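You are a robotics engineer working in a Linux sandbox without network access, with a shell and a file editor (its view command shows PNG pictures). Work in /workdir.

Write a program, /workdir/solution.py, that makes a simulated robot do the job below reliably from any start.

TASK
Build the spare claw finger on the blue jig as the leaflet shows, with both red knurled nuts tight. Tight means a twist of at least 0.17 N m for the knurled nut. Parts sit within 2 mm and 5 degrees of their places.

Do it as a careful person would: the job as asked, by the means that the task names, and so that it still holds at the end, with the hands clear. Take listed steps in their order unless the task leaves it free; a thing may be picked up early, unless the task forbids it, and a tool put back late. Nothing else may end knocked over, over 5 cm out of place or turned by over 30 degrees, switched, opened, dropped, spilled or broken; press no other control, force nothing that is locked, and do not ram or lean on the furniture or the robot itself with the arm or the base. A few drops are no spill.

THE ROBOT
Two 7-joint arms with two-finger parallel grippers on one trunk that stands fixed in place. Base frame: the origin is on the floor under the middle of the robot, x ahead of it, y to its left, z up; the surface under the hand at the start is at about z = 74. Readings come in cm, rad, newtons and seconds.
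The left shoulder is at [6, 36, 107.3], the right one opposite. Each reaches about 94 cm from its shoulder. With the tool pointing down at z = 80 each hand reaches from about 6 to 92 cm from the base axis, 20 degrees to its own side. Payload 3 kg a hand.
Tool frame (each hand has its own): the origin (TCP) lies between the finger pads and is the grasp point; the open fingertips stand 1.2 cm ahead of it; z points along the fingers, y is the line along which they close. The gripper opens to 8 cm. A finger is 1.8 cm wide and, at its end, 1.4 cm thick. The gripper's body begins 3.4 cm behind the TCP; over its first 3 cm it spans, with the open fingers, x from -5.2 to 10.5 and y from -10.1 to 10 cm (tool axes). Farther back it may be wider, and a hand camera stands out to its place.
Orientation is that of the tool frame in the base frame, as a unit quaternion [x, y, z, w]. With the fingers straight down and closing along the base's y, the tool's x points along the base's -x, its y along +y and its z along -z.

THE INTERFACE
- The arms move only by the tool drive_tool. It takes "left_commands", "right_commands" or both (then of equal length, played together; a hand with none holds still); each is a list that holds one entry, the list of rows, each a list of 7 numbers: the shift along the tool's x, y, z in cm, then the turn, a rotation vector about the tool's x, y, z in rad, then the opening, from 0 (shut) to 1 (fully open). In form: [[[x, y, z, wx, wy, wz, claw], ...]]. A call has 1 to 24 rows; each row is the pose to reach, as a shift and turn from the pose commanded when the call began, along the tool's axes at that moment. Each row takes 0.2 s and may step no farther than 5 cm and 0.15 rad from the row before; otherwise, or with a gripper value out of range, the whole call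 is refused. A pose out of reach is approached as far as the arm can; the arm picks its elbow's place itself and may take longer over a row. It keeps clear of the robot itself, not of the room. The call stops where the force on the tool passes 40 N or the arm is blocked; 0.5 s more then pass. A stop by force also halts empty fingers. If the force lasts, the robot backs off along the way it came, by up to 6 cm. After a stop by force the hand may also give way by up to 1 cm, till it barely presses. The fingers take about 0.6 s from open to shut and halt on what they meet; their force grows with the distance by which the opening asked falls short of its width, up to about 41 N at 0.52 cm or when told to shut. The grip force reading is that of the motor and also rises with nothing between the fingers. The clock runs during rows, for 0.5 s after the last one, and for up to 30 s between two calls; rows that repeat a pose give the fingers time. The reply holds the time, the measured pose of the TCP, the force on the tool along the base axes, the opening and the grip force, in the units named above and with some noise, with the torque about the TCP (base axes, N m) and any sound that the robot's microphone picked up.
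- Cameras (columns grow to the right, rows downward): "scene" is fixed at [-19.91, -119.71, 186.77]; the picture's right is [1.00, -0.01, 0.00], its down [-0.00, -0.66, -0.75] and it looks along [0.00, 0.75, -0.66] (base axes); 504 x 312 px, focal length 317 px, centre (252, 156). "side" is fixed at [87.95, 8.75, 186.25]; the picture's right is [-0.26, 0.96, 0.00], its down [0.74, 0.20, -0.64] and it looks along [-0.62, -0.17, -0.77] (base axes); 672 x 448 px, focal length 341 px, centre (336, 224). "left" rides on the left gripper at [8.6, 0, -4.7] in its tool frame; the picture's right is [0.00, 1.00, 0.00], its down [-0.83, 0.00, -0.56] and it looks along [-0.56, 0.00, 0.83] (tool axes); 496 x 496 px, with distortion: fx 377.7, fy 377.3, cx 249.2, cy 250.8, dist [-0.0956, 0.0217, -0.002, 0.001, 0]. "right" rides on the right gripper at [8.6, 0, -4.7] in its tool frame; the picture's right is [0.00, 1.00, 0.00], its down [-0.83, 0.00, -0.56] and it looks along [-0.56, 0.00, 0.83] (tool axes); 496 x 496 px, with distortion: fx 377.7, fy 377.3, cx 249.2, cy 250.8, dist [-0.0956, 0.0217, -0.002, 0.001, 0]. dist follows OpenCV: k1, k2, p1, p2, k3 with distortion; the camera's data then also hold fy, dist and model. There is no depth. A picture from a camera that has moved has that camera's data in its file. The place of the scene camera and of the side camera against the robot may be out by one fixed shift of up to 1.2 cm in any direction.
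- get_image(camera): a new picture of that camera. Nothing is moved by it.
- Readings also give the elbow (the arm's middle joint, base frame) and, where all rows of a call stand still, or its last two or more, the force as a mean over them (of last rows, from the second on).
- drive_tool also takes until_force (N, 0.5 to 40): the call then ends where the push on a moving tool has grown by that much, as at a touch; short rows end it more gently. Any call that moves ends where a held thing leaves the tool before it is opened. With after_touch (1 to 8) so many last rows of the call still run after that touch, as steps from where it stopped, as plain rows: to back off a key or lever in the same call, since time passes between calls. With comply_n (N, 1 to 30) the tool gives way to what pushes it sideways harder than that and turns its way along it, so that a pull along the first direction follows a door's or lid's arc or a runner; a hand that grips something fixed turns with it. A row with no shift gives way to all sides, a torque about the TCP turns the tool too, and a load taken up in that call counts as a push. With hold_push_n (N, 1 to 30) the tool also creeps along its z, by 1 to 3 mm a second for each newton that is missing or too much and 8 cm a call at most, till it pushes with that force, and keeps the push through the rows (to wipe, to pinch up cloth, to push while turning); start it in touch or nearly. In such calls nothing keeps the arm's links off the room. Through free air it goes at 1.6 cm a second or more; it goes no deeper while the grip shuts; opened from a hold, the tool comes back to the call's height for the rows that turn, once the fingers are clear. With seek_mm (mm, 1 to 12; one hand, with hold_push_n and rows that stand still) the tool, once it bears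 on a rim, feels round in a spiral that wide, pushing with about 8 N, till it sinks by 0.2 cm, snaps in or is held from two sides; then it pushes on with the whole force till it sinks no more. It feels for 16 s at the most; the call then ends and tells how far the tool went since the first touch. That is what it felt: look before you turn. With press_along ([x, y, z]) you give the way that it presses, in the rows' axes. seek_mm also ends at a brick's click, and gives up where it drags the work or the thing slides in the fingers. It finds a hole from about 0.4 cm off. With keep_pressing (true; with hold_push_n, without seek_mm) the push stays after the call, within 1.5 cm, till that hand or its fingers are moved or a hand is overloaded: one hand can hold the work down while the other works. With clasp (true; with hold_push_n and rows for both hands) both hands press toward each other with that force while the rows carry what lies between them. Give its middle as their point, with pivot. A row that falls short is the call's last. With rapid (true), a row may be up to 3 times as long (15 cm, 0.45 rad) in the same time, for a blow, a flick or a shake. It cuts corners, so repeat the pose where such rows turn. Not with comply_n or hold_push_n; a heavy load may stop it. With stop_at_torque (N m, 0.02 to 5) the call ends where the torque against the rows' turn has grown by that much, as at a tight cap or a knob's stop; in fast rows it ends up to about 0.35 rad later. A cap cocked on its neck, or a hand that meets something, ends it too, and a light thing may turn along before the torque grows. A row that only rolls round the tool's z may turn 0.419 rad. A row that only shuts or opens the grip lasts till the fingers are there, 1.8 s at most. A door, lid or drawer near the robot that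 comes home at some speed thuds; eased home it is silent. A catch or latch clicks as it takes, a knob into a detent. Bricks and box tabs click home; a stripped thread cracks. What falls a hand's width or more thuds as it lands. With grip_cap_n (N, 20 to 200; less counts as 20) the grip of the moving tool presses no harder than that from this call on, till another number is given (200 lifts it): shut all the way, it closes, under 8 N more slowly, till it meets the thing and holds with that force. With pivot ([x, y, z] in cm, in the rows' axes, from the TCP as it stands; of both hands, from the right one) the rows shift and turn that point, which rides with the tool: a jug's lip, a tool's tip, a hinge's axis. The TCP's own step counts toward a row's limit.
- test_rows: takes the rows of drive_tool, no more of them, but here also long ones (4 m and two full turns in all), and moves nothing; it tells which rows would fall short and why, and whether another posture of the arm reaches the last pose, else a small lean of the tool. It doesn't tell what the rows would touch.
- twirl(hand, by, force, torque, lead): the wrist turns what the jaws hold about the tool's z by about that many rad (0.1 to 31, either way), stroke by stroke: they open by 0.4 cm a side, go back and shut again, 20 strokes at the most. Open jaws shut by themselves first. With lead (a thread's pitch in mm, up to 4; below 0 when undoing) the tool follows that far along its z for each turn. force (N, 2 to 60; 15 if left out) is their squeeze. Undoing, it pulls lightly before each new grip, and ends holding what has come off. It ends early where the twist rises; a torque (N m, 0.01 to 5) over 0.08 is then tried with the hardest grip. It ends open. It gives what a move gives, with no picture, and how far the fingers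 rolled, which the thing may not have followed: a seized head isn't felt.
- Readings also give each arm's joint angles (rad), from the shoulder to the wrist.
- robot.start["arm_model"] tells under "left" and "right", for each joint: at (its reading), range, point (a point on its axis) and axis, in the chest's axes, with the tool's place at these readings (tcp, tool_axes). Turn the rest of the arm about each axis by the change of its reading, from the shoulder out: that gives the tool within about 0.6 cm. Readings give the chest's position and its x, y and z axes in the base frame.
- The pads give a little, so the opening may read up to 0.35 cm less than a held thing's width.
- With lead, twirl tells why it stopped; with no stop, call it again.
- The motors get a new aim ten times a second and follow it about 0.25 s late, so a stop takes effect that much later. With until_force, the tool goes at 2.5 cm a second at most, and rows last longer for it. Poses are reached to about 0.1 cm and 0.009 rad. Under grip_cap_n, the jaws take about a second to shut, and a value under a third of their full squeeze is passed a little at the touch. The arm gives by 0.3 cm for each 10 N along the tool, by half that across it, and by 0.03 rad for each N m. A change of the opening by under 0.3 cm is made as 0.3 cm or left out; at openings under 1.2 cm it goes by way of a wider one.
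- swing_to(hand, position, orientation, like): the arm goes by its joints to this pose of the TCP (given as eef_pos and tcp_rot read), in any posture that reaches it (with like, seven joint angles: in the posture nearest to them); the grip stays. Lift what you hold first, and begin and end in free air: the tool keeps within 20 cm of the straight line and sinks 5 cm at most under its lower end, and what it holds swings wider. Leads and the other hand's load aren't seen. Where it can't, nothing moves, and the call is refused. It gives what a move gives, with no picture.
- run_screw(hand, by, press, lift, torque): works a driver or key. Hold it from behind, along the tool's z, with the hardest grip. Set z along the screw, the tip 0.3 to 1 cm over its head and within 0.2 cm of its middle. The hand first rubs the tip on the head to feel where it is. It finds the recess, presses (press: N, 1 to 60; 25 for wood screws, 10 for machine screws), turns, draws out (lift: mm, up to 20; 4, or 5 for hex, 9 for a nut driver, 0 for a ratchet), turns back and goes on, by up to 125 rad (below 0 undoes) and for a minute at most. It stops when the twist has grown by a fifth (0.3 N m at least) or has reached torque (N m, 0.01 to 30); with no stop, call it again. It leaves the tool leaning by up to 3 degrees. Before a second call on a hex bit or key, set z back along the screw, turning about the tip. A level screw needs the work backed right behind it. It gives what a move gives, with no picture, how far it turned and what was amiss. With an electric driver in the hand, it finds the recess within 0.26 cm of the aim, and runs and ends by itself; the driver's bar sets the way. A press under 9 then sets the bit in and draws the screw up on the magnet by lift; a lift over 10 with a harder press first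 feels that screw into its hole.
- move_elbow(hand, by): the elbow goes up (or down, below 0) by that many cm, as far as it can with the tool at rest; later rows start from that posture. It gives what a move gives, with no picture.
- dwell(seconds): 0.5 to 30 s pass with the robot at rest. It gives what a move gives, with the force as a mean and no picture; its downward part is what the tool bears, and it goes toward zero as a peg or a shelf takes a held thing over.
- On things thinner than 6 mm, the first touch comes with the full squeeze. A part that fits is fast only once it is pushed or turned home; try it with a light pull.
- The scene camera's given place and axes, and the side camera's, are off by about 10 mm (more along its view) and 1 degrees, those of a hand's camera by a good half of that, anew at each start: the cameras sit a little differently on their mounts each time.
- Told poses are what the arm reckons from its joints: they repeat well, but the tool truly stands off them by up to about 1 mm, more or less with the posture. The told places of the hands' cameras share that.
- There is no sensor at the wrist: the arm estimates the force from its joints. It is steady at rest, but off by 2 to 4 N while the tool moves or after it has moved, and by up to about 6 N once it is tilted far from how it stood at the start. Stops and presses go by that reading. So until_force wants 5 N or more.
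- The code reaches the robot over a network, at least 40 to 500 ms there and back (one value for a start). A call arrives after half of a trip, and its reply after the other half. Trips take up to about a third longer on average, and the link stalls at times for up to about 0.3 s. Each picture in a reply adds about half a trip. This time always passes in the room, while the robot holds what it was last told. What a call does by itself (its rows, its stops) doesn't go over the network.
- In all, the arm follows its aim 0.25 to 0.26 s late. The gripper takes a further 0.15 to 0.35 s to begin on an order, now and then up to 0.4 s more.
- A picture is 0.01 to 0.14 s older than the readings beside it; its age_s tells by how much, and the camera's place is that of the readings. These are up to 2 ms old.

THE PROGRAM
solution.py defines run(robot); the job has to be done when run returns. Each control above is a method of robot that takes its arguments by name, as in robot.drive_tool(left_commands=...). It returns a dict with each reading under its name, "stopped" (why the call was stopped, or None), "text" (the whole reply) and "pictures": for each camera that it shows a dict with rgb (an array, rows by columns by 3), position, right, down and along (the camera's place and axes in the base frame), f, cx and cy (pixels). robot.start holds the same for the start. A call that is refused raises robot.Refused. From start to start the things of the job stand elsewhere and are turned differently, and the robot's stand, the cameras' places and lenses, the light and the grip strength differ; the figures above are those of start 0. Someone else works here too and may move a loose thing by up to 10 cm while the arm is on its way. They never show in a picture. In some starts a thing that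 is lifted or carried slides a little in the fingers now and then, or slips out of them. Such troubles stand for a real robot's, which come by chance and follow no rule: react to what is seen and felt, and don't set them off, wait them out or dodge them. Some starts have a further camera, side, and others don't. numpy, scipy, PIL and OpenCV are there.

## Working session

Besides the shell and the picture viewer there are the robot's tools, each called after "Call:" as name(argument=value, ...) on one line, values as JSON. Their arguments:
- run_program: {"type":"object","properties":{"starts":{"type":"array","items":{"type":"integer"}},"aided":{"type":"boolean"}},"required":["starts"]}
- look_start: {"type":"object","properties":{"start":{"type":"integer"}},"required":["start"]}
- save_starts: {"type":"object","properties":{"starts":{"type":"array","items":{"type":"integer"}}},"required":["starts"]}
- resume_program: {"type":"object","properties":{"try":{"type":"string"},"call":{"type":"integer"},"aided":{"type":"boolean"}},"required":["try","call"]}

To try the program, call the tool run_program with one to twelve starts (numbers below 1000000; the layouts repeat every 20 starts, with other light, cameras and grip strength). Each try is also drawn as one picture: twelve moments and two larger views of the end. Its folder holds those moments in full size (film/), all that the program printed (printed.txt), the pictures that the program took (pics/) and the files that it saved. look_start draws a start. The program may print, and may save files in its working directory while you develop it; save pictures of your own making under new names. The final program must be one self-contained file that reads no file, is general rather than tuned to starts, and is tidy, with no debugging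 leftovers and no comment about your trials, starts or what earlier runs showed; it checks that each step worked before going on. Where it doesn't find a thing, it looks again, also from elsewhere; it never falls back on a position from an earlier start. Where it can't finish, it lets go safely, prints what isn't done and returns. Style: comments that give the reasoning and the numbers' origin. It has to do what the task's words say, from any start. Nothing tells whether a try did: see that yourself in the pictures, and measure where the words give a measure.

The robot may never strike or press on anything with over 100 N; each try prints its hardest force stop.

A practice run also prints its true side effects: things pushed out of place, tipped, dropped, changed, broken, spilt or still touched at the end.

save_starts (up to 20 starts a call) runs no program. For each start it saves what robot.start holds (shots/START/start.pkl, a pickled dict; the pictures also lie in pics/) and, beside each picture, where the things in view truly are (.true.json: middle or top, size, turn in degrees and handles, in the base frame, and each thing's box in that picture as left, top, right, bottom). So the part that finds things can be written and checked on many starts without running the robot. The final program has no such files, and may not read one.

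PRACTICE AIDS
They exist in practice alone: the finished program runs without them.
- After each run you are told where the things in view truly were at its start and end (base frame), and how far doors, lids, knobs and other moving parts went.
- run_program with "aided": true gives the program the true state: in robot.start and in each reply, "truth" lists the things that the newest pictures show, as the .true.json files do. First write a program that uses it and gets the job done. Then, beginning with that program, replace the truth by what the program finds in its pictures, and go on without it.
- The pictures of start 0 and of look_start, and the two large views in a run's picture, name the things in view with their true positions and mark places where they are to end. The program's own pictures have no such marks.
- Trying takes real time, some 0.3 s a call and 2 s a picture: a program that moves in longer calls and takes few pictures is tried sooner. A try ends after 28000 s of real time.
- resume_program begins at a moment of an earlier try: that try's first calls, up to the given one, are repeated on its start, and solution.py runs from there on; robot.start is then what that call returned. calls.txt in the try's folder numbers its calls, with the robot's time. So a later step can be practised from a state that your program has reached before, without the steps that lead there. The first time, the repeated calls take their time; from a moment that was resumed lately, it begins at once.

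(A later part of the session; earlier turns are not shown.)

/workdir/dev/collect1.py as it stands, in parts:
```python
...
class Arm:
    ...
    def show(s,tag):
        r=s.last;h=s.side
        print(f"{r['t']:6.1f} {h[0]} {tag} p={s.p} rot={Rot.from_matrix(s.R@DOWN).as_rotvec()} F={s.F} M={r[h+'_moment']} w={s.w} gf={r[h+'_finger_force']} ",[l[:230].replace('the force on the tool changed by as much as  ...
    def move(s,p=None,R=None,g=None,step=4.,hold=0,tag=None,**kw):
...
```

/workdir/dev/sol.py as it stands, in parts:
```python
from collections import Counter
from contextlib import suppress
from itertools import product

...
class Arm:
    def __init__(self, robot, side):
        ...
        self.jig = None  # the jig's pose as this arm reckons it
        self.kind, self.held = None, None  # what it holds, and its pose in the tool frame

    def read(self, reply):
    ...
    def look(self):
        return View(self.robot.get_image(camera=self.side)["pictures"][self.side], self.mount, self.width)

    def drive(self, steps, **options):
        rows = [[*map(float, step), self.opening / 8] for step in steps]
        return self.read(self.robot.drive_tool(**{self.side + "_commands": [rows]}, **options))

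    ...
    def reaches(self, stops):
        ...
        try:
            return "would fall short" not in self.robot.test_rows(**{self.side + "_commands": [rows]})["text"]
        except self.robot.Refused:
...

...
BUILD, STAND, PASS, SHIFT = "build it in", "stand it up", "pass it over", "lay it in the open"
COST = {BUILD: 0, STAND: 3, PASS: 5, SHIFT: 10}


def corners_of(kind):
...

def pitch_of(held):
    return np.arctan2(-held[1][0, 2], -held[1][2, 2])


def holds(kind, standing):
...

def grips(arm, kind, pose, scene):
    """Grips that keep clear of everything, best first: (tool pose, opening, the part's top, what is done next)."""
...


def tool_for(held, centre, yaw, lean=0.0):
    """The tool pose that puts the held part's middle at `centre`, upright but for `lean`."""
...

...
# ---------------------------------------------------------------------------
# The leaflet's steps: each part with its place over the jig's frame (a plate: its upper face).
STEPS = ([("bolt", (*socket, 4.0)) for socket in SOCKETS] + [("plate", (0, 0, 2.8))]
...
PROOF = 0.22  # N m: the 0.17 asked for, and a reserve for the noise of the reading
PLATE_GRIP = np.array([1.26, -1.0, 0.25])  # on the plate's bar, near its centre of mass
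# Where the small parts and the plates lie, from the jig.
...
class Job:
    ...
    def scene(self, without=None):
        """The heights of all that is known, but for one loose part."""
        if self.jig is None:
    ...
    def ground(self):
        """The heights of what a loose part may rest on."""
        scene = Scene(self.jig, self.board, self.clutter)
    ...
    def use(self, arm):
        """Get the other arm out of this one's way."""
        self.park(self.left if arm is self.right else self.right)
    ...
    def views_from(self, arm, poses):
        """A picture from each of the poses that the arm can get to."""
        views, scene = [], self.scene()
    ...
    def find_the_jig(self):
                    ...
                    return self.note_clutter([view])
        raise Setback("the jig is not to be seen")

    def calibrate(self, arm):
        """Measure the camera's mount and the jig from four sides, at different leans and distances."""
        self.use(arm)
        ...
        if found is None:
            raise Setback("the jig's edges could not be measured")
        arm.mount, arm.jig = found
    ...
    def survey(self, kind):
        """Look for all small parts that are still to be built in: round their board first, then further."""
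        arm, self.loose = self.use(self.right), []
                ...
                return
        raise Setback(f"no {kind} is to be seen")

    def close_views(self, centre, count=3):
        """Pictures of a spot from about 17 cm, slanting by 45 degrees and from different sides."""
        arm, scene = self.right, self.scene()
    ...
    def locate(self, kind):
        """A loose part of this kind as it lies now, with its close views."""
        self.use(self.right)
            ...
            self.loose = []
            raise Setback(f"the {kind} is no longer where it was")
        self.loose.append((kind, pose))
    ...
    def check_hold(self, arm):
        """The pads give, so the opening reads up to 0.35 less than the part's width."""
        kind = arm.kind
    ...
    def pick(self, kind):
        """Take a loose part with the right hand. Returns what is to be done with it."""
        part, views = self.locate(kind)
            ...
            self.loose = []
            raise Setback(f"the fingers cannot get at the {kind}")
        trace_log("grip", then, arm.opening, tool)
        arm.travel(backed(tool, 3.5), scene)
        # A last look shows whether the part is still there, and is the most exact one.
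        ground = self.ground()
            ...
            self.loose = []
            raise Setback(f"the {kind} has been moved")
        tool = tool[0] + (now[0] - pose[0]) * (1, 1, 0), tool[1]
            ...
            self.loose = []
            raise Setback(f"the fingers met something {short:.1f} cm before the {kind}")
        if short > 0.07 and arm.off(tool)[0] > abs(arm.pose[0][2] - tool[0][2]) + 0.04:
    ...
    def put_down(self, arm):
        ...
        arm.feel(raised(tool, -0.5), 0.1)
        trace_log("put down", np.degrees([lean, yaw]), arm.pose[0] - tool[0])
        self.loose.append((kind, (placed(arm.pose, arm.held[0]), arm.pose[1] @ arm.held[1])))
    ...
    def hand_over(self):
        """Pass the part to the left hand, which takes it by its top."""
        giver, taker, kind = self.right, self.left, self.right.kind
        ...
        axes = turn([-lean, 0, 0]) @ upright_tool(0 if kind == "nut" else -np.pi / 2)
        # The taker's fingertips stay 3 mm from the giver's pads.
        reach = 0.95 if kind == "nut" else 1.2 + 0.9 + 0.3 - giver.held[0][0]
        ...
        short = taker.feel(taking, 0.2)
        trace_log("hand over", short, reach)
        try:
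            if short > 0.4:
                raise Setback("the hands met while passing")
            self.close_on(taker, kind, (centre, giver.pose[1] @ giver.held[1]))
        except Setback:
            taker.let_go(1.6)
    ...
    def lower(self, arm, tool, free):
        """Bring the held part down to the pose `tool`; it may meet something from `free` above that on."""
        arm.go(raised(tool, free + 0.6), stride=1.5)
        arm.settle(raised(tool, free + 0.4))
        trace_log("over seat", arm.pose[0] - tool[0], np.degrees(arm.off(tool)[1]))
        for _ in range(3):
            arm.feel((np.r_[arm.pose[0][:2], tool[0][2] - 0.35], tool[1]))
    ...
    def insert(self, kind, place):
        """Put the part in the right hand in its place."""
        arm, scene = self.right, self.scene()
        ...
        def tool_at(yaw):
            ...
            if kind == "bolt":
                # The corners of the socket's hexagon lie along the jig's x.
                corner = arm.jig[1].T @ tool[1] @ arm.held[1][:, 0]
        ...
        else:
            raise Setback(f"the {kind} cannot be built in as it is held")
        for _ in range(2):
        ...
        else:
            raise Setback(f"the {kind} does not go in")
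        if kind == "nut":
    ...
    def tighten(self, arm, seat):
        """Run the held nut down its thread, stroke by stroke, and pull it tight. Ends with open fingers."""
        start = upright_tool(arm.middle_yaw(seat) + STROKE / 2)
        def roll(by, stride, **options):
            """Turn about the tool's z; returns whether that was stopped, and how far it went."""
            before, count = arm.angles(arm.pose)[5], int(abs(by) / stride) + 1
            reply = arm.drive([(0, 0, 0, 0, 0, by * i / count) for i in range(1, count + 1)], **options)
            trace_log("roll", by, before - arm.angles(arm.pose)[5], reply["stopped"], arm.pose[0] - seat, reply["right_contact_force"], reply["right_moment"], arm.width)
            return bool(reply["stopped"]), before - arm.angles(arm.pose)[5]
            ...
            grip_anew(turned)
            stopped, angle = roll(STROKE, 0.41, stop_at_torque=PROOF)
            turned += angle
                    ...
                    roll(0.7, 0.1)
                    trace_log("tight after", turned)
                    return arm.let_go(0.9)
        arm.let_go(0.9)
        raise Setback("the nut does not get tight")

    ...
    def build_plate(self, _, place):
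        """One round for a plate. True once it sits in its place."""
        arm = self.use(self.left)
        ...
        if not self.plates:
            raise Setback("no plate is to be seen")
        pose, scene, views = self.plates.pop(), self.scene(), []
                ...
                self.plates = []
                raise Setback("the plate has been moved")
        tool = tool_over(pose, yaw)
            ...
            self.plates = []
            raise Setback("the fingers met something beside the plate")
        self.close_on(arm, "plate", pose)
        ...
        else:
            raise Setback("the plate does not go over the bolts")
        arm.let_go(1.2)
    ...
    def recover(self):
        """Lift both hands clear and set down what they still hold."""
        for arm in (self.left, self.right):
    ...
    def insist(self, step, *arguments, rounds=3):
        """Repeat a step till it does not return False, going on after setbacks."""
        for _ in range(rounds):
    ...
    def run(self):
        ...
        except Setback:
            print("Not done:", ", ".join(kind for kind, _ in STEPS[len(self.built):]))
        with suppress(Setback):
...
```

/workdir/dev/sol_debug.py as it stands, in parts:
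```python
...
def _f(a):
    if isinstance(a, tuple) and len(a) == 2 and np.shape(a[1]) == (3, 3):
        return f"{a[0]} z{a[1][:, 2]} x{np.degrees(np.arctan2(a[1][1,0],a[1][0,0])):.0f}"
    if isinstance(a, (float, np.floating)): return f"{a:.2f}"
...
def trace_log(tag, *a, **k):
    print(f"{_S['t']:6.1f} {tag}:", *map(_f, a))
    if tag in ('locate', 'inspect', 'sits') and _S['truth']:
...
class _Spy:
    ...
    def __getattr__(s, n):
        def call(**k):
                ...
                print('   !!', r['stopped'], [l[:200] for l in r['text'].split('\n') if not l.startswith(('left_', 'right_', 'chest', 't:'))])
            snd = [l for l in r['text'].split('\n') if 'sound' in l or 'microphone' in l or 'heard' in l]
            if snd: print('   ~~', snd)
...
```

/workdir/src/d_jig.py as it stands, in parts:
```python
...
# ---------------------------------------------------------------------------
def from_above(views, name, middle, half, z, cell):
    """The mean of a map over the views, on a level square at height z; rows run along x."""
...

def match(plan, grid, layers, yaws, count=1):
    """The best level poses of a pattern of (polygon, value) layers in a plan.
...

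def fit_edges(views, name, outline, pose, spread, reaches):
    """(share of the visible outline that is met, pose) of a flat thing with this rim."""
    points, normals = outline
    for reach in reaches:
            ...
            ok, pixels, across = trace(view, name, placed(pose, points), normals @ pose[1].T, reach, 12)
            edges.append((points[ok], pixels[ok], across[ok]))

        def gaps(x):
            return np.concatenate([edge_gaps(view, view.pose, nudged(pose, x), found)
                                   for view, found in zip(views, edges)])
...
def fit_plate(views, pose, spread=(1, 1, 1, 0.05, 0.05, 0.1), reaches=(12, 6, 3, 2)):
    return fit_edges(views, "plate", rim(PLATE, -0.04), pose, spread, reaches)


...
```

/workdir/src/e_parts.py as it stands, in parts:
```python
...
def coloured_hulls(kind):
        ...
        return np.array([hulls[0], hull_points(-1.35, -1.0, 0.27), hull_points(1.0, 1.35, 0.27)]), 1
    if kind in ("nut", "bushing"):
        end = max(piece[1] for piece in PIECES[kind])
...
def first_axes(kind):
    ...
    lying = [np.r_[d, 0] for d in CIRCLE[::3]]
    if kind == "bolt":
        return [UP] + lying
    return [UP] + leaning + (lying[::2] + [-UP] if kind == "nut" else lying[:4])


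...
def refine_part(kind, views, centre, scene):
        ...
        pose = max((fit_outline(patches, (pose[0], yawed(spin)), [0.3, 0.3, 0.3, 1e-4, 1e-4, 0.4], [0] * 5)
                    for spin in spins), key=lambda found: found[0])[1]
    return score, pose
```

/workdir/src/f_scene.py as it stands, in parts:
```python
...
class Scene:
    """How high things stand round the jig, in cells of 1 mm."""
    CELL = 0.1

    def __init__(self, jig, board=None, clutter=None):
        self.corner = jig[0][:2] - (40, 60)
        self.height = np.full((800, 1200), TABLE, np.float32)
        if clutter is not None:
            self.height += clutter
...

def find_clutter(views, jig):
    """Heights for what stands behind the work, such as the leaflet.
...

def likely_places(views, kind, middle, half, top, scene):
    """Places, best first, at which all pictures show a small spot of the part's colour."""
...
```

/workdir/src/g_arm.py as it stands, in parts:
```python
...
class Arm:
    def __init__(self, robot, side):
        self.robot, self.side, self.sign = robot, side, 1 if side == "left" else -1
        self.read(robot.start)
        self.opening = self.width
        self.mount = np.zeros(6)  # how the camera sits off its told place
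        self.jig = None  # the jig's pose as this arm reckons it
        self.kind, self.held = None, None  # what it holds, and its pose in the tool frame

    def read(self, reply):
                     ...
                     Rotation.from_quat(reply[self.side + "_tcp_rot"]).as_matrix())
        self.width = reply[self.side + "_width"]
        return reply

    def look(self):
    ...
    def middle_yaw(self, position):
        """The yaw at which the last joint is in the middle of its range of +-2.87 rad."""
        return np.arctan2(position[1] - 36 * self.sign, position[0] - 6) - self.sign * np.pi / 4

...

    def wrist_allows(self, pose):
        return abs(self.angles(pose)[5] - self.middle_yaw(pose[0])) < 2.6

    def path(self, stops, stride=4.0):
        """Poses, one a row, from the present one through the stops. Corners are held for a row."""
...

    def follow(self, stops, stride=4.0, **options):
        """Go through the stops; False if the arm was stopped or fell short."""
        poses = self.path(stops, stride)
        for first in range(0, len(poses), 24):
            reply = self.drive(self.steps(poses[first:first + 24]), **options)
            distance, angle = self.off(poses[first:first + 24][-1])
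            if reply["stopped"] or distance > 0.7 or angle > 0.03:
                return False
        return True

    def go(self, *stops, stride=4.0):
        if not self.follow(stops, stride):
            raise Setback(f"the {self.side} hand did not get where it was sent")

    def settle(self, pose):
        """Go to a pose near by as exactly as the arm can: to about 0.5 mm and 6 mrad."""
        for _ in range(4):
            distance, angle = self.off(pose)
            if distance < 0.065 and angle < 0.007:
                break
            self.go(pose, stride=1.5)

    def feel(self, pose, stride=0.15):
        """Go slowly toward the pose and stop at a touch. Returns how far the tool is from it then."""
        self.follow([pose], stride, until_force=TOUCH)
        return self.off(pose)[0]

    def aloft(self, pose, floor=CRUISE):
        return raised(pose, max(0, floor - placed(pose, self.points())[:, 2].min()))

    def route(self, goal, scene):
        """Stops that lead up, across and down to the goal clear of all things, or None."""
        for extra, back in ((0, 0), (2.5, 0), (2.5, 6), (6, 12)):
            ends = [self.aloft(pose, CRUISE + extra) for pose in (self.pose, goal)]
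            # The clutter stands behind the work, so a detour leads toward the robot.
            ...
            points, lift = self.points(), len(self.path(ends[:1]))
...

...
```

Call:
run_program(starts=[36], aided=true)

```text
start 36: the program ran to its end; ended at 26 s after 361 calls; force stops 0; side effects: none; picture: runs/021_start36/film.png
truly, at the start (base frame, cm): hex bolt middle [59.4, -14.6, 77.1], turned -117.0 degrees; finger plate middle [43.0, 31.2, 76.3], turned -88.0 degrees; black spacer middle [61.3, -28.0, 75.0], turned -94.0 degrees; hex bolt middle [57.1, -22.1, 77.1], turned 171.0 degrees; finger plate middle [51.4, 31.4, 76.3], turned -88.0 degrees; pivot bushing middle [58.2, -5.7, 74.8], turned -180.0 degrees; grip roller middle [47.5, -12.1, 76.4], turned 159.0 degrees; bolt board middle [50.5, -17.5, 75.1], turned -90.0 degrees; finger jig middle [53.5, 7.0, 75.2], turned -90.0 degrees; plate board middle [47.3, 30.9, 75.0], turned -88.0 degrees; claw finger leaflet middle [78.1, 7.1, 87.3], turned -93.0 degrees; towel middle [81.2, -26.3, 76.4], its own corners [[86.3, -27.1, 74.1], [89.2, -19.0, 76.4], [85.7, -19.7, 76.6], [70.8, -32.6, 74.1]], 22% lying open
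truly, at the end (base frame, cm): hex bolt middle [59.4, -14.6, 77.1], turned -117.0 degrees; finger plate middle [43.0, 31.2, 76.3], turned -88.0 degrees; black spacer middle [61.3, -28.0, 75.0], turned -94.0 degrees; hex bolt middle [57.1, -22.1, 77.1], turned 171.0 degrees; finger plate middle [51.4, 31.4, 76.3], turned -88.0 degrees; black spacer middle [45.3, -28.6, 75.0], turned -1.0 degrees; pivot bushing middle [58.2, -5.7, 74.8], turned -180.0 degrees; knurled nut middle [43.0, -8.9, 75.8], turned -166.0 degrees; knurled nut middle [43.5, -16.9, 75.8], turned -18.0 degrees; bolt board middle [50.5, -17.5, 75.1], turned -90.0 degrees; finger jig middle [53.5, 7.0, 75.2], turned -90.0 degrees; plate board middle [47.3, 30.9, 75.0], turned -88.0 degrees; claw finger leaflet middle [78.1, 7.1, 87.3], turned -93.0 degrees; towel middle [81.2, -26.3, 76.4], its own corners [[86.3, -27.1, 74.1], [89.2, -19.0, 76.4], [85.7, -19.7, 76.6], [70.8, -32.6, 74.1]], 22% lying open
0 0 0 [21.2, 23.1, 25.9, 25.9, 23.1, 17.5]
0 0 0.35 [17.5, 17.5, 18.4, 17.5, 17.5, 10.9]
0 1.57 0 [20.3, 23.1, 25.9, 25.9, 23.1, 17.5]
0 1.57 0.35 [18.4, 17.5, 18.4, 17.5, 16.6, 12.8]
0 2.8 0 [23.1, 25.0, 25.9, 25.9, 23.1, 15.6]
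0 2.8 0.35 [15.6, 17.5, 18.4, 18.4, 15.6, 10.9]
0.6 0 0 [19.4, 23.1, 25.9, 25.9, 23.1, 17.5]
0.6 0 0.35 [15.6, 17.5, 18.4, 17.5, 17.5, 11.9]
0.6 1.57 0 [19.4, 23.1, 25.9, 25.9, 23.1, 17.5]
0.6 1.57 0.35 [16.6, 17.5, 18.4, 17.5, 17.5, 10.9]
0.6 2.8 0 [18.4, 23.1, 25.9, 25.9, 23.1, 15.6]
0.6 2.8 0.35 [16.6, 17.5, 18.4, 17.5, 14.7, 10.9]
```

```bash
cd /workdir; python - <<'E'
def sub(p, a, b, n=1):
    s=open(p).read(); assert a in s, (p, a); open(p,'w').write(s.replace(a,b) if n==0 else s.replace(a,b,n))
p='src/d_jig.py'
sub(p,'''def fit_edges(views, name, outline, pose, spread, reaches):
    """(share of the visible outline that is met, pose) of a flat thing with this rim."""
''','''def track_jig(views, jig, covered):
    """The jig's pose after it may have slid a little on the table, or None if its edges are not near."""
    for reach in (12, 5, 2):
        edges = [jig_edges(view, jig, reach, covered) for view in views]

        def gaps(x):
            return np.concatenate([edge_gaps(view, view.pose, nudged(jig, x), found)
                                   for view, found in zip(views, edges)])

        step = solve(gaps, [0.2, 0.2, 1e-4, 1e-5, 1e-5, 0.01], [reach / 2, reach / 5])
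        met, jig = np.sum(abs(gaps(step)) < 1), nudged(jig, step)
    return jig if met > 25 else None


def fit_edges(views, name, outline, pose, spread, reaches, swell=0.0):
    """(share of the visible outline that is met, pose) of a flat thing with this rim.

    `swell` is how many pixels too large the map shows it.
    """
''')
sub(p,'''            edges.append((points[ok], pixels[ok], across[ok]))

        def gaps(x):
            return np.concatenate([edge_gaps(view, view.pose, nudged(pose, x), found)''','''            edges.append((points[ok], pixels[ok] - swell * across[ok], across[ok]))

        def gaps(x):
            return np.concatenate([edge_gaps(view, view.pose, nudged(pose, x), found)''')
sub(p,'''    return fit_edges(views, "plate", rim(PLATE, -0.04), pose, spread, reaches)
''','''    return fit_edges(views, "plate", rim(PLATE, -0.06), pose, spread, reaches, 0.9)


def levelled(views, pose):
    """A plate that leans by under 3 degrees lies level."""
    if pose[1][2, 2] < np.cos(np.radians(3)):
        return pose
    level = pose[0], yawed(np.arctan2(pose[1][1, 0], pose[1][0, 0]))
    return fit_plate(views, level, (1, 1, 1, 1e-5, 1e-5, 0.1), (4, 2))[1]
''')
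p='src/e_parts.py'
sub(p,'''    if kind in ("nut", "bushing"):''','''    if kind == "bolt":
        # The sides of its head mirror the table, which makes it look 1 mm higher than it is.
        return np.array(hulls) + 0.1 * UP, 2
    if kind in ("nut", "bushing"):''')
sub(p,'''                    for spin in spins), key=lambda found: found[0])[1]
''','''                    for spin in spins), key=lambda found: found[0])[1]
        afloat = pose[0][2] + min(piece[0] for piece in PIECES[kind]) - scene.at(pose[0])
        if abs(afloat) < 0.2:
            pose = pose[0] - UP * afloat, pose[1]
''')
p='src/f_scene.py'
sub(p,'''    """How high things stand round the jig, in cells of 1 mm."""
    CELL = 0.1

    def __init__(self, jig, board=None, clutter=None):
        self.corner = jig[0][:2] - (40, 60)
        self.height = np.full((800, 1200), TABLE, np.float32)
''','''    """How high things stand on the table, in cells of 1 mm."""
    CELL, CORNER, SHAPE = 0.1, np.array([20, -60]), (750, 1300)

    def __init__(self, jig, board=None, clutter=None):
        self.height = np.full(self.SHAPE, TABLE, np.float32)
''')
sub(p,'self.corner','self.CORNER',0)
s=open(p).read()
a=s.index('def find_clutter'); b=s.index('def likely_places')
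s=s[:a]+'''class Clutter:
    """What stands behind the work, such as the leaflet.

    That is whatever is over 4 cm wide and is not wood in any picture. Only its
    foot is seen for sure, so it is taken to rise steeply from there.
    """

    def __init__(self):
        ticks = [corner + np.arange(0, size * Scene.CELL, 0.5) for corner, size in zip(Scene.CORNER, Scene.SHAPE)]
        self.grid = lifted(np.stack(np.meshgrid(*ticks, indexing="ij"), -1), TABLE)
        self.foreign, self.seen, self.heights = 0, 1e-3, None

    def note(self, views, jig):
        foreign, seen = summed(views, "foreign", self.grid)
        self.foreign, self.seen = self.foreign + foreign, self.seen + seen
        behind = (self.grid[..., 0] > jig[0][0] + 7) & (abs(self.grid[..., 1] - jig[0][1]) < 45)
        foot = cv2.morphologyEx(np.uint8((self.foreign / self.seen > 0.8) & behind), cv2.MORPH_CLOSE, np.ones((3, 3)))
        foot = cv2.morphologyEx(foot, cv2.MORPH_OPEN, cv2.getStructuringElement(cv2.MORPH_ELLIPSE, (9, 9)))
        # Behind its foot it hides the table, so it may go on there.
        foot = cv2.dilate(np.maximum.accumulate(foot, 0), np.ones((3, 3)))
        rise = np.minimum(foot * 1.0 + 1.5 * cv2.distanceTransform(foot, cv2.DIST_L2, 3), 30)
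        self.heights = cv2.resize(rise.astype(np.float32), Scene.SHAPE[::-1])


'''+s[b:]
open(p,'w').write(s)
p='src/d_jig.py'
s=open(p).read()
a=s.index('def from_above'); b=s.index('def match')
s=s[:a]+'''def summed(views, name, grid):
    """A map's sum over the views at these points, and the number of views that show each."""
    total, count = 0, 0
    for view in views:
        pixels = view.project(grid)
        seen = sample(view["clear"], pixels, 0) * (local(view.pose, grid)[..., 2] > 1)
        total, count = total + seen * sample(view[name], pixels), count + seen
    return total, count


def from_above(views, name, middle, half, z, cell):
    """The mean of a map over the views, on a level square at height z; rows run along x."""
    ticks = np.arange(-half, half + cell / 2, cell)
    grid = lifted(np.stack(np.meshgrid(ticks, ticks, indexing="ij"), -1) + middle[:2], z)
    total, count = summed(views, name, grid)
    return (np.zeros(grid.shape[:2]) + total / (count + 1e-3)).astype(np.float32), grid


'''+s[b:]
open(p,'w').write(s)

p='src/g_arm.py'
s=open(p).read()
a=s.index('    def wrist_allows'); b=s.index('    def path')
s=s[:a]+'''    def allows(self, pose):
        """The wrist must not be wound up, and the elbow folds too far if the wrist is within 26 cm of the shoulder."""
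        return (abs(self.angles(pose)[5] - self.middle_yaw(pose[0])) < 2.6
                and np.linalg.norm((backed(pose, 21)[0] - self.shoulder)[:2]) > 26.5)

'''+s[b:]
s=s.replace('''        return np.arctan2(position[1] - 36 * self.sign, position[0] - 6) - self.sign * np.pi / 4''','''        x, y, _ = position - self.shoulder
        return np.arctan2(y, x) - self.sign * np.pi / 4''')
s=s.replace('''        self.read(robot.start)
''','''        self.shoulder = np.array([6, 36 * self.sign, 107.3])
        self.read(robot.start)
''')
s=s.replace('''        self.jig = None  # the jig's pose as this arm reckons it
''','''        self.bias = None  # how far off the other arm this one reckons places near the jig
''')
s=s.replace('''        self.width = reply[self.side + "_width"]
''','''        self.width = reply[self.side + "_width"]
        self.force = np.array(reply[self.side + "_contact_force"], float)
''')
a=s.index('    def follow'); b=s.index('def viewpoint')
s=s[:a]+'''    def follow(self, stops, stride=4.0, **options):
        """Go through the stops; False if the arm was stopped or fell short."""
        poses = self.path(stops, stride)
        for first in range(0, len(poses), 24):
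            reply = self.drive(self.steps(poses[first:first + 24]), **options)
            distance, angle = self.off(poses[first:first + 24][-1])
            if "out of reach" in reply["text"]:
                # Later rows count from the aim that it has not reached, so that is taken back within reach.
                inward = unit((np.array([55, 0, 0]) - self.pose[0]) * (1, 1, 0))
                self.drive([np.r_[4.5 * inward @ self.pose[1], 0, 0, 0]])
                return False
            if reply["stopped"] or distance > 0.7 or angle > 0.03:
                return False
        return True

    def go(self, *stops, stride=4.0):
        if not self.follow(stops, stride):
            raise Setback(f"the {self.side} hand did not get where it was sent")

    def settle(self, pose):
        """Go to a pose near by as exactly as the arm can: to about 0.6 mm and 7 mrad."""
        for _ in range(3):
            distance, angle = self.off(pose)
            if distance < 0.075 and angle < 0.008:
                break
            self.go(pose, stride=1.5)

    def feel(self, pose, stride=0.15):
        """Go slowly toward the pose and stop at a touch. Returns how far the tool is from it then."""
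        self.follow([pose], stride, until_force=TOUCH)
        return self.off(pose)[0]

    def aloft(self, pose, floor=CRUISE):
        return raised(pose, max(0, floor - placed(pose, self.points())[:, 2].min()))

    def route(self, goal, scene, *further):
        """Stops that lead up, across and down to the goal, clear of all things and within reach, or None.

        The arm must also be able to go on from there through the poses `further`.
        """
        points, tests = self.points(), 0
        for extra, back in ((0, 0), (2.5, 0), (2.5, 6), (0, -5), (6, 12)):
            ends = [self.aloft(pose, CRUISE + extra) for pose in (self.pose, goal)]
            # The clutter stands behind the work, so a detour leads toward the robot; one round the shoulder leads away.
            stops = ends[:1] + [(at - (back, 0, 0), axes) for at, axes in ends if back] + ends[1:]
            stops = [pose for pose in stops if max(self.off(pose)) > 0.02 or pose is stops[-1]]
            lift = len(self.path(ends[:1]))
            if self.allows(goal) and tests < 4 and (scene is None or all(
                    scene.room(placed(pose, points), 0.35) > 0.2 for pose in self.path(stops)[lift::2])):
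                stops += [goal] * bool(goal[0][2] < stops[-1][0][2] - 0.02)
                if self.reaches(stops + list(further)):
                    return stops
                tests += 1
        return None

    def travel(self, goal, scene):
        stops = self.route(goal, scene)
        if stops is None:
            raise Setback(f"the {self.side} hand has no clear way")
        self.go(*stops)


'''+s[b:]
open(p,'w').write(s)
sub('src/h_grip.py','arm.wrist_allows','arm.allows')
E
python - <<'E'
import sys; sys.path.insert(0,'/workdir/dev')
from PIL import Image
im=[Image.open(f'/workdir/runs/018_start36/pics/{n}_left.png') for n in ('143','145','147')]
M=Image.new('RGB',(496*3,496)); [M.paste(i,(496*k,0)) for k,i in enumerate(im)]; M.save('/tmp/a.png')
E
```

```text
(no output)
```

View /tmp/a.png

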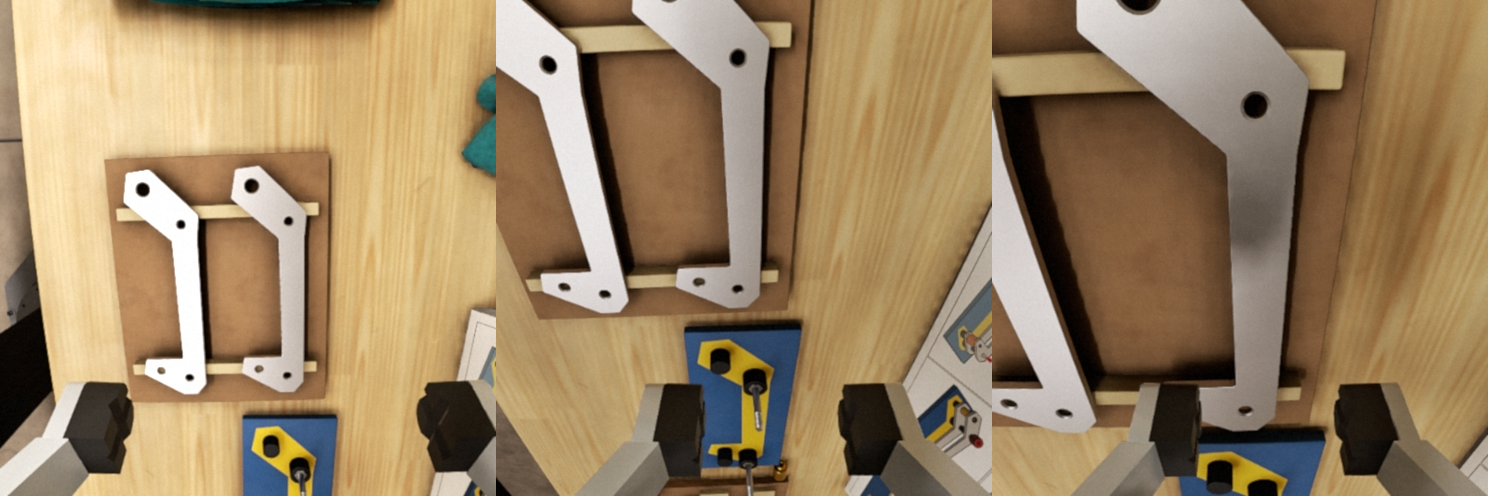

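```bash
cd /workdir; cat > src/i_job.py <<'E'


# ---------------------------------------------------------------------------
# The job
# ---------------------------------------------------------------------------
# The leaflet's steps: each part with its place over the jig's frame (a plate: its upper face).
STEPS = ([("bolt", (*socket, 4.0)) for socket in SOCKETS] + [("plate", (0, 0, 2.8))]
         + [("spacer", (*socket, 3.8)) for socket in SOCKETS]
         + [("roller", (*ROLLER_POST, 3.8)), ("bushing", (*BUSHING_POST, 3.8)), ("plate", (0, 0, 5.2))]
         + [("nut", (*socket, 5.95)) for socket in SOCKETS])
BOLT_TIP = 6.0
SEATED = 0.2  # sockets are 0.4 deep and pins 0.35 long, so what has missed its hole stops higher than this
NUT_TRAVEL = 0.55  # from its first touch on the tip to the plate
PITCH = 0.1  # of the M6 thread
STROKE = 4.5  # of the wrist, which has 5.7 rad
PROOF = 0.22  # N m: the 0.17 asked for, and a reserve for the noise of the reading
PLATE_GRIP = np.array([1.26, -0.6, -0.05])  # on the plate's bar, near its centre of mass
# Where the small parts and the plates lie, from the jig.
PARTS_AREA, PLATES_AREA = np.array([-2.0, -26, 0]), np.array([-3.0, 27, 0])


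class Job:
    def __init__(self, robot):
        self.robot = robot
        self.left, self.right = Arm(robot, "left"), Arm(robot, "right")
        self.jig = self.board = None
        self.clutter = Clutter()
        self.loose, self.plates = [], []  # where parts were seen last
        self.rests = []  # where plates lay on their rails
        self.done = set()  # numbers of the finished steps
        self.doubt = False  # whether something may have happened to what is built

    # -- what is where ------------------------------------------------------
    def seat(self, step, arm=None):
        """The pose that a step's part is to have, as that arm reckons it."""
        return placed(self.jig, STEPS[step][1]) + (arm.bias if arm else 0), self.jig[1]

    def built(self):
        return [(STEPS[step][0], self.seat(step)) for step in sorted(self.done)]

    def scene(self, without=None, small_parts=True):
        """The heights of all that is known, but for one loose part."""
        if self.jig is None:
            return None
        scene = Scene(self.jig, self.board, self.clutter.heights)
        for part in self.built() + self.loose + [("plate", pose) for pose in self.plates]:
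            kind, pose = part
            if kind == "plate":
                scene.add(placed(pose, lifted(PLATE, 0)), convex=False)
            elif small_parts and part is not without:
                for hull in part_hulls(kind):
                    scene.add(placed(pose, hull))
        return scene

    def ground(self):
        """The heights of what a loose part may rest on."""
        return self.scene(small_parts=False)

    def park(self, arm):
        middle = self.jig[0][1] if self.jig else 0
        goal = np.array([42, middle + arm.sign * 40, TABLE + 24]), upright_tool(-arm.sign * np.pi / 2)
        if arm.off(goal)[0] > 3:
            arm.travel(goal, self.scene())

    def use(self, arm):
        """Get the other arm out of this one's way."""
        self.park(self.left if arm is self.right else self.right)
        return arm

    def views_from(self, arm, poses):
        """A picture from each of the poses that the arm can get to."""
        views, scene = [], self.scene()
        arm.opening = 8.0
        for pose in poses:
            route = arm.route(pose, scene)
            if route:
                arm.go(*route)
                views.append(arm.look())
        return views

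    def find_the_jig(self):
        arm = self.use(self.left)
        for y in (5, 30, -15):
            for view in self.views_from(arm, [viewpoint((58, y, TABLE), 0, 42, -0.15)]):
                jig = find_jig(view, np.array([58, y, TABLE]), 30, np.radians(np.arange(0, 360, 3)))
                if jig:
                    self.jig = jig
                    self.clutter.note([view], jig)
                    return
        raise Setback("the jig is not to be seen")

    def calibrate(self, arm):
        """Measure the camera's mount and the jig from four sides, at different leans and distances."""
        self.use(arm)
        aims = ((0, 0, 25, (0, 0)), (50, 0, 22, (0, 0)), (-70, 0.35, 24, (0, 3)), (-130, 0, 22, (0, -3)))
        views = self.views_from(arm, [viewpoint(self.jig[0] + (*aside, 1), arm.sign * np.radians(yaw), distance, pitch)
                                      for yaw, pitch, distance, aside in aims])
        found = calibrate(views, self.jig)
        if found is None:
            raise Setback("the jig's edges could not be measured")
        arm.mount, jig = found
        if arm is self.right:
            self.left.bias = self.jig[0] - jig[0]
        self.jig, arm.bias = jig, np.zeros(3)
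        for view in views:
            view.pose = nudged(view.told, arm.mount)
        self.clutter.note(views, jig)

    def follow_jig(self, arm, views):
        """The jig lies loose, so a push may slide it. A shift within the error of measuring counts by a third."""
        before = self.jig[0] + arm.bias, self.jig[1]
        now = track_jig(views, before, covered=len(self.done) > 1)
        if now is None:
            self.doubt = True
            raise Setback("the jig is no longer where it was")
        step = np.r_[local(before, now[0]), turn_vector(before[1].T @ now[1])]
        slid = np.linalg.norm(placed(now, lifted(SOCKETS, 0)) - placed(before, lifted(SOCKETS, 0)), axis=1).max() > 0.13
        trace_log("jig", step[:2], np.degrees(step[5]), slid)
        self.jig = nudged(self.jig, step * (1 if slid else 0.3))

    def survey(self, kind):
        """Look for all small parts that are still to be built in: round their board first, then further."""
        arm, self.loose = self.use(self.right), []
        posts = [("post", (placed(self.jig, (*post, 1.8)), None)) for post in (*SOCKETS, ROLLER_POST, BUSHING_POST)]
        for area in (PARTS_AREA, (-7, -3, 0), PARTS_AREA + (-8, -10, 0), PARTS_AREA + (6, -6, 0), (-5, 18, 0)):
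            middle = self.jig[0] + area
            views = self.views_from(arm, [viewpoint(middle, np.radians(yaw), distance, pitch) for yaw, distance, pitch
                                          in ((110, 31, -0.1), (50, 34, 0.45), (0, 32, 0.1), (-55, 32, 0.1))])
            if len(views) < 2:
                continue
            if area is PARTS_AREA:
                self.clutter.note(views, self.jig)
                self.board = find_board(views, middle) or self.board
            wanted = Counter(name for step, (name, _) in enumerate(STEPS) if step not in self.done)
            wanted.subtract(name for name, _ in self.loose)
            self.loose += find_parts(views, wanted, middle, 22, self.ground(), self.built() + self.loose + posts)
            trace_log("survey", *(f"{name} {pose[0]}" for name, pose in self.loose))
            if any(name == kind for name, _ in self.loose):
                return
        raise Setback(f"no {kind} is to be seen")

    def close_views(self, centre, count=3):
        """Pictures of a spot from about 17 cm, slanting by 45 degrees and from different sides."""
        arm, scene = self.right, self.scene()
        arm.opening = 8.0
        # Near its shoulder the arm reaches only with the wrist leaning outward.
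        outward = (centre - arm.shoulder) * (1, 1, 0)
        lean = turn(np.cross(UP, unit(outward)) * np.clip((31 - np.linalg.norm(outward)) / 20, 0, 0.4))

        def spot(yaw):
            axes = lean @ upright_tool(yaw)
            return arm.aloft((centre + 3.3 * axes[:, 0], axes))

        def allowed(pose):
            return arm.allows(pose) and scene.room(placed(pose, arm.points()), 0.6) > 0.3

        now = arm.angles(arm.pose)[5]
        fans = [np.radians(last - 80 * np.arange(count)) for last in range(180, 20, -30)]
        fan = max(fans, key=lambda yaws: sum(allowed(spot(yaw)) for yaw in yaws))
        views = self.views_from(arm, filter(allowed, map(spot, fan if abs(fan[0] - now) < abs(fan[-1] - now) else fan[::-1])))
        if not views:
            self.loose = []
            raise Setback("the hand cannot get near enough to look")
        return views

    def locate(self, kind):
        """A loose part of this kind as it lies now, with its close views."""
        self.use(self.right)
        if not any(name == kind for name, _ in self.loose):
            self.survey(kind)
        # What lies on or before the jig comes first; else what stands highest, as it would be in the way.
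        part = max((part for part in self.loose if part[0] == kind),
                   key=lambda part: part[1][0][2] + 10 * (abs(part[1][0][1] - self.jig[0][1]) < 10))
        views = self.close_views(part[1][0])
        self.loose = [other for other in self.loose if other is not part]
        if self.board:
            share, board = fit_board(views, self.board, (5, 2))
            self.board = board if share > 0.35 else self.board
        score, pose = refine_part(kind, views, part[1][0], self.ground())
        trace_log("locate", kind, score, pose, views=views)
        if score < ENOUGH[kind]:
            self.loose = []
            raise Setback(f"the {kind} is no longer where it was")
        self.loose.append((kind, pose))
        return self.loose[-1], views

    def sits(self, step, arm):
        """Whether a step's part is in its place, by two close pictures."""
        kind = STEPS[step][0]
        if kind == "plate":
            views = self.views_from(arm, [viewpoint(self.seat(step)[0], arm.sign * np.radians(yaw), 21) for yaw in (-90, -20)])
        else:
            self.loose.append((kind, self.seat(step)))
            views = self.close_views(self.seat(step)[0], 2)
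            self.loose.pop()
        self.follow_jig(arm, views)
        seat = self.seat(step, arm)
        if kind == "plate":
            score, pose = fit_plate(views, seat, reaches=(8, 4, 2))
        else:
            patches = [Patch(view, kind, seat[0], 2.6, None, 40) for view in views]
            score, pose = fit_outline(patches, seat, [0.1, 0.1, 0.1, 0.05, 0.05, 0.01], [0.1, 0.05, 0, 0, 0])
        lean = np.degrees(np.arccos(min(1, pose[1][2, 2])))
        trace_log("sits", kind, score, pose[0] - seat[0], lean, views=views, seat=seat)
        return bool(score > 0.45 and np.linalg.norm(pose[0] - seat[0]) < 0.25 and lean < (1.5 if kind == "plate" else 7))

    # -- taking and holding -------------------------------------------------
    def close_on(self, arm, kind, pose, width):
        """Shut the fingers on a part that has this pose and is this wide between them."""
        arm.set_fingers(0, grip_cap_n=32)
        arm.kind, arm.held, arm.held_width = kind, (local(arm.pose, pose[0]), arm.pose[1].T @ pose[1]), width
        self.check_hold(arm)
        if kind != "plate":
            # The pads have pushed the part to their middle and squared it.
            axis = arm.held[1][:, 2]
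            square = turn(np.cross(axis, unit(axis * ((0, 1, 0) if abs(axis[1]) > 0.7 else (1, 0, 1)))))
            arm.held = arm.held[0] * (1, 0, 1), square @ arm.held[1]

    def check_hold(self, arm):
        """The pads give, so the opening reads up to 0.35 less than the part's width."""
        if not -0.4 < arm.width - arm.held_width < 0.3:
            self.loose = []
            raise Setback(f"the {arm.side} hand does not hold the {arm.kind} (opening {arm.width:.2f} cm)")

    def pick(self, kind):
        """Take a loose part with the right hand. Returns what is to be done with it."""
        part, views = self.locate(kind)
        arm, pose = self.right, part[1]
        scene, ground = self.scene(), self.ground()
        for _, grip in zip(range(25), grips(arm, kind, pose, self.scene(without=part))):
            arm.opening = grip.opening
            route = arm.route(backed(grip.tool, 3.5), scene, grip.tool)
            if route:
                break
        else:
            self.loose = []
            raise Setback(f"the fingers cannot get at the {kind}")
        trace_log("grip", grip.then, grip.opening, grip.tool)
        arm.go(*route)
        # A last look shows whether the part is still there, and is the most exact one.
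        patches = [Patch(view, kind, pose[0], 2.6, ground, 40) for view in views + [arm.look()]]
        rise, swing = (1e-3, 1e-4) if pose[1][2, 2] > 0.999 else (0.2, 0.1)
        _, now = fit_outline(patches, pose, [0.2, 0.2, rise, swing, swing, 0.2], [0] * 4)
        trace_log("last look", agreement(patches[-1:], now), now[0] - pose[0])
        if agreement(patches[-1:], now) < 0.7 * ENOUGH[kind]:
            self.loose = []
            raise Setback(f"the {kind} has been moved")
        tool = grip.tool[0] + (now[0] - pose[0]) * (1, 1, 0), grip.tool[1]
        arm.settle(backed(tool, 3.0))
        short = arm.feel(tool, 0.25)
        if short > 0.35:
            self.loose = []
            raise Setback(f"the fingers met something {short:.1f} cm before the {kind}")
        if np.linalg.norm((arm.pose[0] - tool[0])[:2]) > 0.1:
            arm.settle((np.r_[tool[0][:2], arm.pose[0][2]], tool[1]))
        trace_log("at grip", short, arm.pose[0] - tool[0])
        self.loose = [other for other in self.loose if other is not part]
        if grip.top @ now[1][:, 2] < 0:
            now = now[0], now[1] @ DOWN
        self.close_on(arm, kind, now, grip.width)
        arm.go(raised(arm.pose, 1.5), stride=0.5)
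        return grip.then

    def inspect(self, arm):
        """See whether the held part has slid or swung in the fingers.

        One picture tells little about the distance from the camera. So the pose
        known at the grip is given up only for a clearly better fit.
        """
        self.check_hold(arm)
        view = arm.look()
        pose = placed(view.tool, arm.held[0]), view.tool[1] @ arm.held[1]
        if arm.kind == "plate":
            score, now = fit_plate([view], pose, (0.2, 0.4, 0.1, 0.03, 0.01, 0.02), (30, 15, 8, 4, 2))
            fits = [(score, now)]
        else:
            patches, blurs = [Patch(view, arm.kind, pose[0], 2.9, None, 60)], [0.15, 0.08, 0.04, 0, 0, 0]
            fits = [fit_outline(patches, pose, spread, blurs, view.tool[1]) for spread in (
                [1e-5] * 6, [1e-5, 1e-5, 0.2, 1e-5, 1e-5, 1e-5], [0.05, 1e-5, 0.2, 1e-5, 0.1, 1e-5])]
            score, now = max(((score - 0.03 * rank, pose) for rank, (score, pose) in enumerate(fits)), key=lambda fit: fit[0])
        held = local(view.tool, now[0]), view.tool[1].T @ now[1]
        trace_log("inspect", arm.kind, np.array([fit[0] for fit in fits]), arm.held[0], held[0] - arm.held[0], np.degrees(turn_vector(held[1] @ arm.held[1].T)), view=view, held=arm.held)
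        if score > 0.3:
            arm.held = held
        return view

    def put_down(self, arm):
        """Set the held part on a free spot before the jig: upright if the hand can lean that far, else flat."""
        kind, scene = arm.kind, self.scene()
        scene.add(placed(self.jig, lifted(box(-25, 15, 13, 45), 2.6)))  # the plates' board
        spots = self.jig[0] + lattice([-12, -15], [-2, 2, -6, 5], [0])
        spot = min(spots, key=lambda spot: [round(float(scene.at(spot, margin)), 1) for margin in (3.5, 5.5)])

        def lowered(yaw, lean):
            tool = tool_for(arm.held, spot, yaw, lean)
            return raised(tool, TABLE - placed(tool, arm.points())[:, 2].min())

        def sound(tool):
            """The fingers have room to open, and the part is at most 3 mm over the table."""
            return (scene.room(placed(raised(tool, 0.2), hand_points(arm.width + 1.2, arm.width)), 0.35) > 0.1
                    and placed(tool, placed(arm.held, corners_of(kind)))[:, 2].min() < TABLE + 0.3)

        leans = [*np.radians(np.arange(0, MAY_LEAN[kind] + 1, 5)), np.pi / 2, abs(pitch_of(arm.held))]
        for lean, yaw in product(leans, -arm.sign * np.radians([180, 135, 90, 45, 0])):
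            tool = lowered(yaw, lean)
            route = sound(tool) and arm.route(arm.aloft(tool), scene, tool)
            if route:
                arm.go(*route)
                self.inspect(arm)
                tool = lowered(yaw, lean)
                break
        else:
            tool = lowered(-arm.sign * np.pi / 2, abs(pitch_of(arm.held)))
            arm.travel(arm.aloft(tool), scene)
        arm.go(raised(tool, 1.0), stride=2)
        arm.feel(raised(tool, -0.5), 0.1)
        trace_log("put down", np.degrees([lean, yaw]), arm.pose[0] - tool[0])
        self.loose.append((kind, (placed(arm.pose, arm.held[0]), arm.pose[1] @ arm.held[1])))
        arm.let_go(1.2)
        arm.go(backed(arm.pose, 3), stride=1)

    def hand_over(self):
        """Pass the part to the left hand, which takes it by its top."""
        giver, taker, kind, scene = self.right, self.left, self.right.kind, self.scene()
        # Both hands lean alike. On a nut the fingers cross, since its knurl has room for no two pads in line.
        lean = max(pitch_of(giver.held) % (2 * np.pi), np.pi / 2) / 2
        giver.travel(giver.aloft((np.array([44, self.jig[0][1] - 4, TABLE]), turn([lean, 0, 0]) @ upright_tool(np.pi / 2)),
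                                 CRUISE + 1), scene)
        self.inspect(giver)
        centre = placed(giver.pose, giver.held[0]) + taker.bias
        top = giver.pose[1] @ giver.held[1][:, 2]
        axes = turn([np.arctan2(-top[1], top[2]), 0, 0]) @ upright_tool(0 if kind == "nut" else -np.pi / 2)
        # The taker's fingertips stay 3 mm from the giver's pads.
        reach = 0.95 if kind == "nut" else 1.2 + 0.9 + 0.3 + giver.held[0][0]
        taking = centre - axes[:, 2] * reach, axes
        taker.opening = WIDTH[kind] + 1.6
        taker.travel(backed(taking, 8), scene)
        taker.go(backed(taking, 2.5), stride=1.5)
        taker.settle(backed(taking, 2.5))
        short = taker.feel(taking, 0.2)
        trace_log("hand over", short, reach, np.degrees(lean), top)
        try:
            if short > 0.4:
                raise Setback("the hands met while passing")
            self.close_on(taker, kind, (centre, giver.pose[1] @ giver.held[1]), WIDTH[kind])
        except Setback:
            taker.let_go(WIDTH[kind] + 1.6 - taker.width)
            taker.go(backed(taker.pose, 8), stride=2)
            raise
        giver.let_go(1.6)
        giver.go(backed(giver.pose, 7), stride=1.5)
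        self.park(giver)

    # -- building in --------------------------------------------------------
    def lower(self, arm, tool, free, search, twist):
        """Bring the held part down to the pose `tool`; it may meet something from `free` above that on.

        Where it stops too high, it is rubbed round in a spiral of radius `search`, twisting to and fro.
        Aiming 0.25 below the touch gives a push of about 8 N, as the arm gives 0.3 cm for 10 N.
        """
        def touch():
            arm.feel(raised(tool, -0.35))
            self.check_hold(arm)
            trace_log("touch", arm.pose[0] - tool[0], arm.force)
            return arm.pose[0][2] - tool[0][2]

        arm.go(raised(tool, free + 0.6), stride=1.5)
        arm.settle(raised(tool, free + 0.4))
        high = touch()
        for _ in range(3):
            if high < SEATED:
                break
            spiral = [(tool[0] + (radius * np.cos(0.9 * row), radius * np.sin(0.9 * row), high - 0.25),
                       yawed(twist * np.sin(0.55 * row)) @ tool[1])
                      for row, radius in enumerate(np.linspace(0.03, search, 19))]
            arm.drive(arm.steps(spiral + [raised(tool, high - by) for by in (0.3, 0.35, 0.35, 0, 0)]))
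            high, before = touch(), high
            if high > before - 0.15:
                return False
            if high < SEATED + 0.1:
                break
        return high < SEATED + 0.1

    def insert(self, step):
        """Put the part in the right hand in its place."""
        arm, scene, (kind, place) = self.right, self.scene(), STEPS[step]

        def tool_at(yaw):
            seat = self.seat(step)[0] + UP * NUT_TRAVEL * (kind == "nut")
            tool = tool_for(arm.held, seat, yaw)
            if kind == "bolt":
                # The corners of the socket's hexagon lie along the jig's x.
                corner = self.jig[1].T @ tool[1] @ arm.held[1][:, 0]
                tool = tool_for(arm.held, seat, yaw - wrapped(np.arctan2(corner[1], corner[0]), np.pi / 3))
            return tool

        # With the camera on the far side, the jig and the plain table are behind the part in the picture.
        # A nut starts with the wrist wound up for its first turn.
        yaws = np.radians([180, 150, 120, 90, 0, 30, -30, 60])
        for yaw in [arm.middle_yaw(self.seat(step)[0]) + STROKE / 2] if kind == "nut" else yaws:
            tool = tool_at(yaw)
            clear = scene.room(placed(tool, hand_points(arm.width + 0.9, arm.width)), 0.2) > 0
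            route = (clear or kind in ("spacer", "nut")) and arm.route(arm.aloft(tool), scene, tool)
            if route:
                break
        else:
            raise Setback(f"the {kind} cannot be built in as it is held")
        for search in (0.13, 0.22, 0.3):
            arm.go(*route)
            self.follow_jig(arm, [self.inspect(arm)])
            free = BOLT_TIP - place[2] + 1.0 if kind == "spacer" else 0.45
            if self.lower(arm, tool_at(yaw), free, search, 1.4 * search if kind == "bolt" else 0):
                break
            route = [arm.aloft(arm.pose)]
        else:
            raise Setback(f"the {kind} does not go in")
        if kind == "nut":
            self.tighten(arm, self.seat(step)[0])
        else:
            arm.let_go(0.9)
        arm.go(raised(arm.pose, 3.5), stride=0.7)

    def tighten(self, arm, seat):
        """Run the held nut down its thread, stroke by stroke, and pull it tight. Ends with open fingers."""
        start = upright_tool(arm.middle_yaw(seat) + STROKE / 2)

        def roll(by, stride, **options):
            """Turn about the tool's z; returns whether that was stopped, and how far it went."""
            before, count = arm.angles(arm.pose)[5], int(abs(by) / stride) + 1
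            reply = arm.drive([(0, 0, 0, 0, 0, by * i / count) for i in range(1, count + 1)], **options)
            if by > 0: trace_log("roll", by, before - arm.angles(arm.pose)[5], bool(reply["stopped"]), arm.pose[0] - seat, arm.force, reply["right_moment"], arm.width)
            return bool(reply["stopped"]), before - arm.angles(arm.pose)[5]

        def grip_anew(turned):
            arm.set_fingers(WIDTH["nut"] + 0.9)
            roll(arm.angles(arm.pose)[5] - arm.angles((seat, start))[5], 0.41)
            arm.settle((seat + UP * (0.78 + max(0, NUT_TRAVEL - PITCH * turned / (2 * np.pi))), start))
            arm.set_fingers(0)
            self.check_hold(arm)

        turned = roll(STROKE, 0.25, hold_push_n=TOUCH)[1]
        for _ in range(16):
            grip_anew(turned)
            stopped, angle = roll(STROKE, 0.41, stop_at_torque=PROOF)
            turned += angle
            if stopped:
                # A fast stroke may be stopped by noise; a slow one from a fresh grip tells for sure.
                grip_anew(turned)
                stopped, angle = roll(1.0, 0.05, stop_at_torque=PROOF)
                turned += angle
                if stopped:
                    # That stop springs back a little. So turn on till the pads slip, and let go there.
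                    roll(0.7, 0.1)
                    trace_log("tight after", turned)
                    return arm.let_go(0.9)
        arm.let_go(0.9)
        raise Setback("the nut does not get tight")

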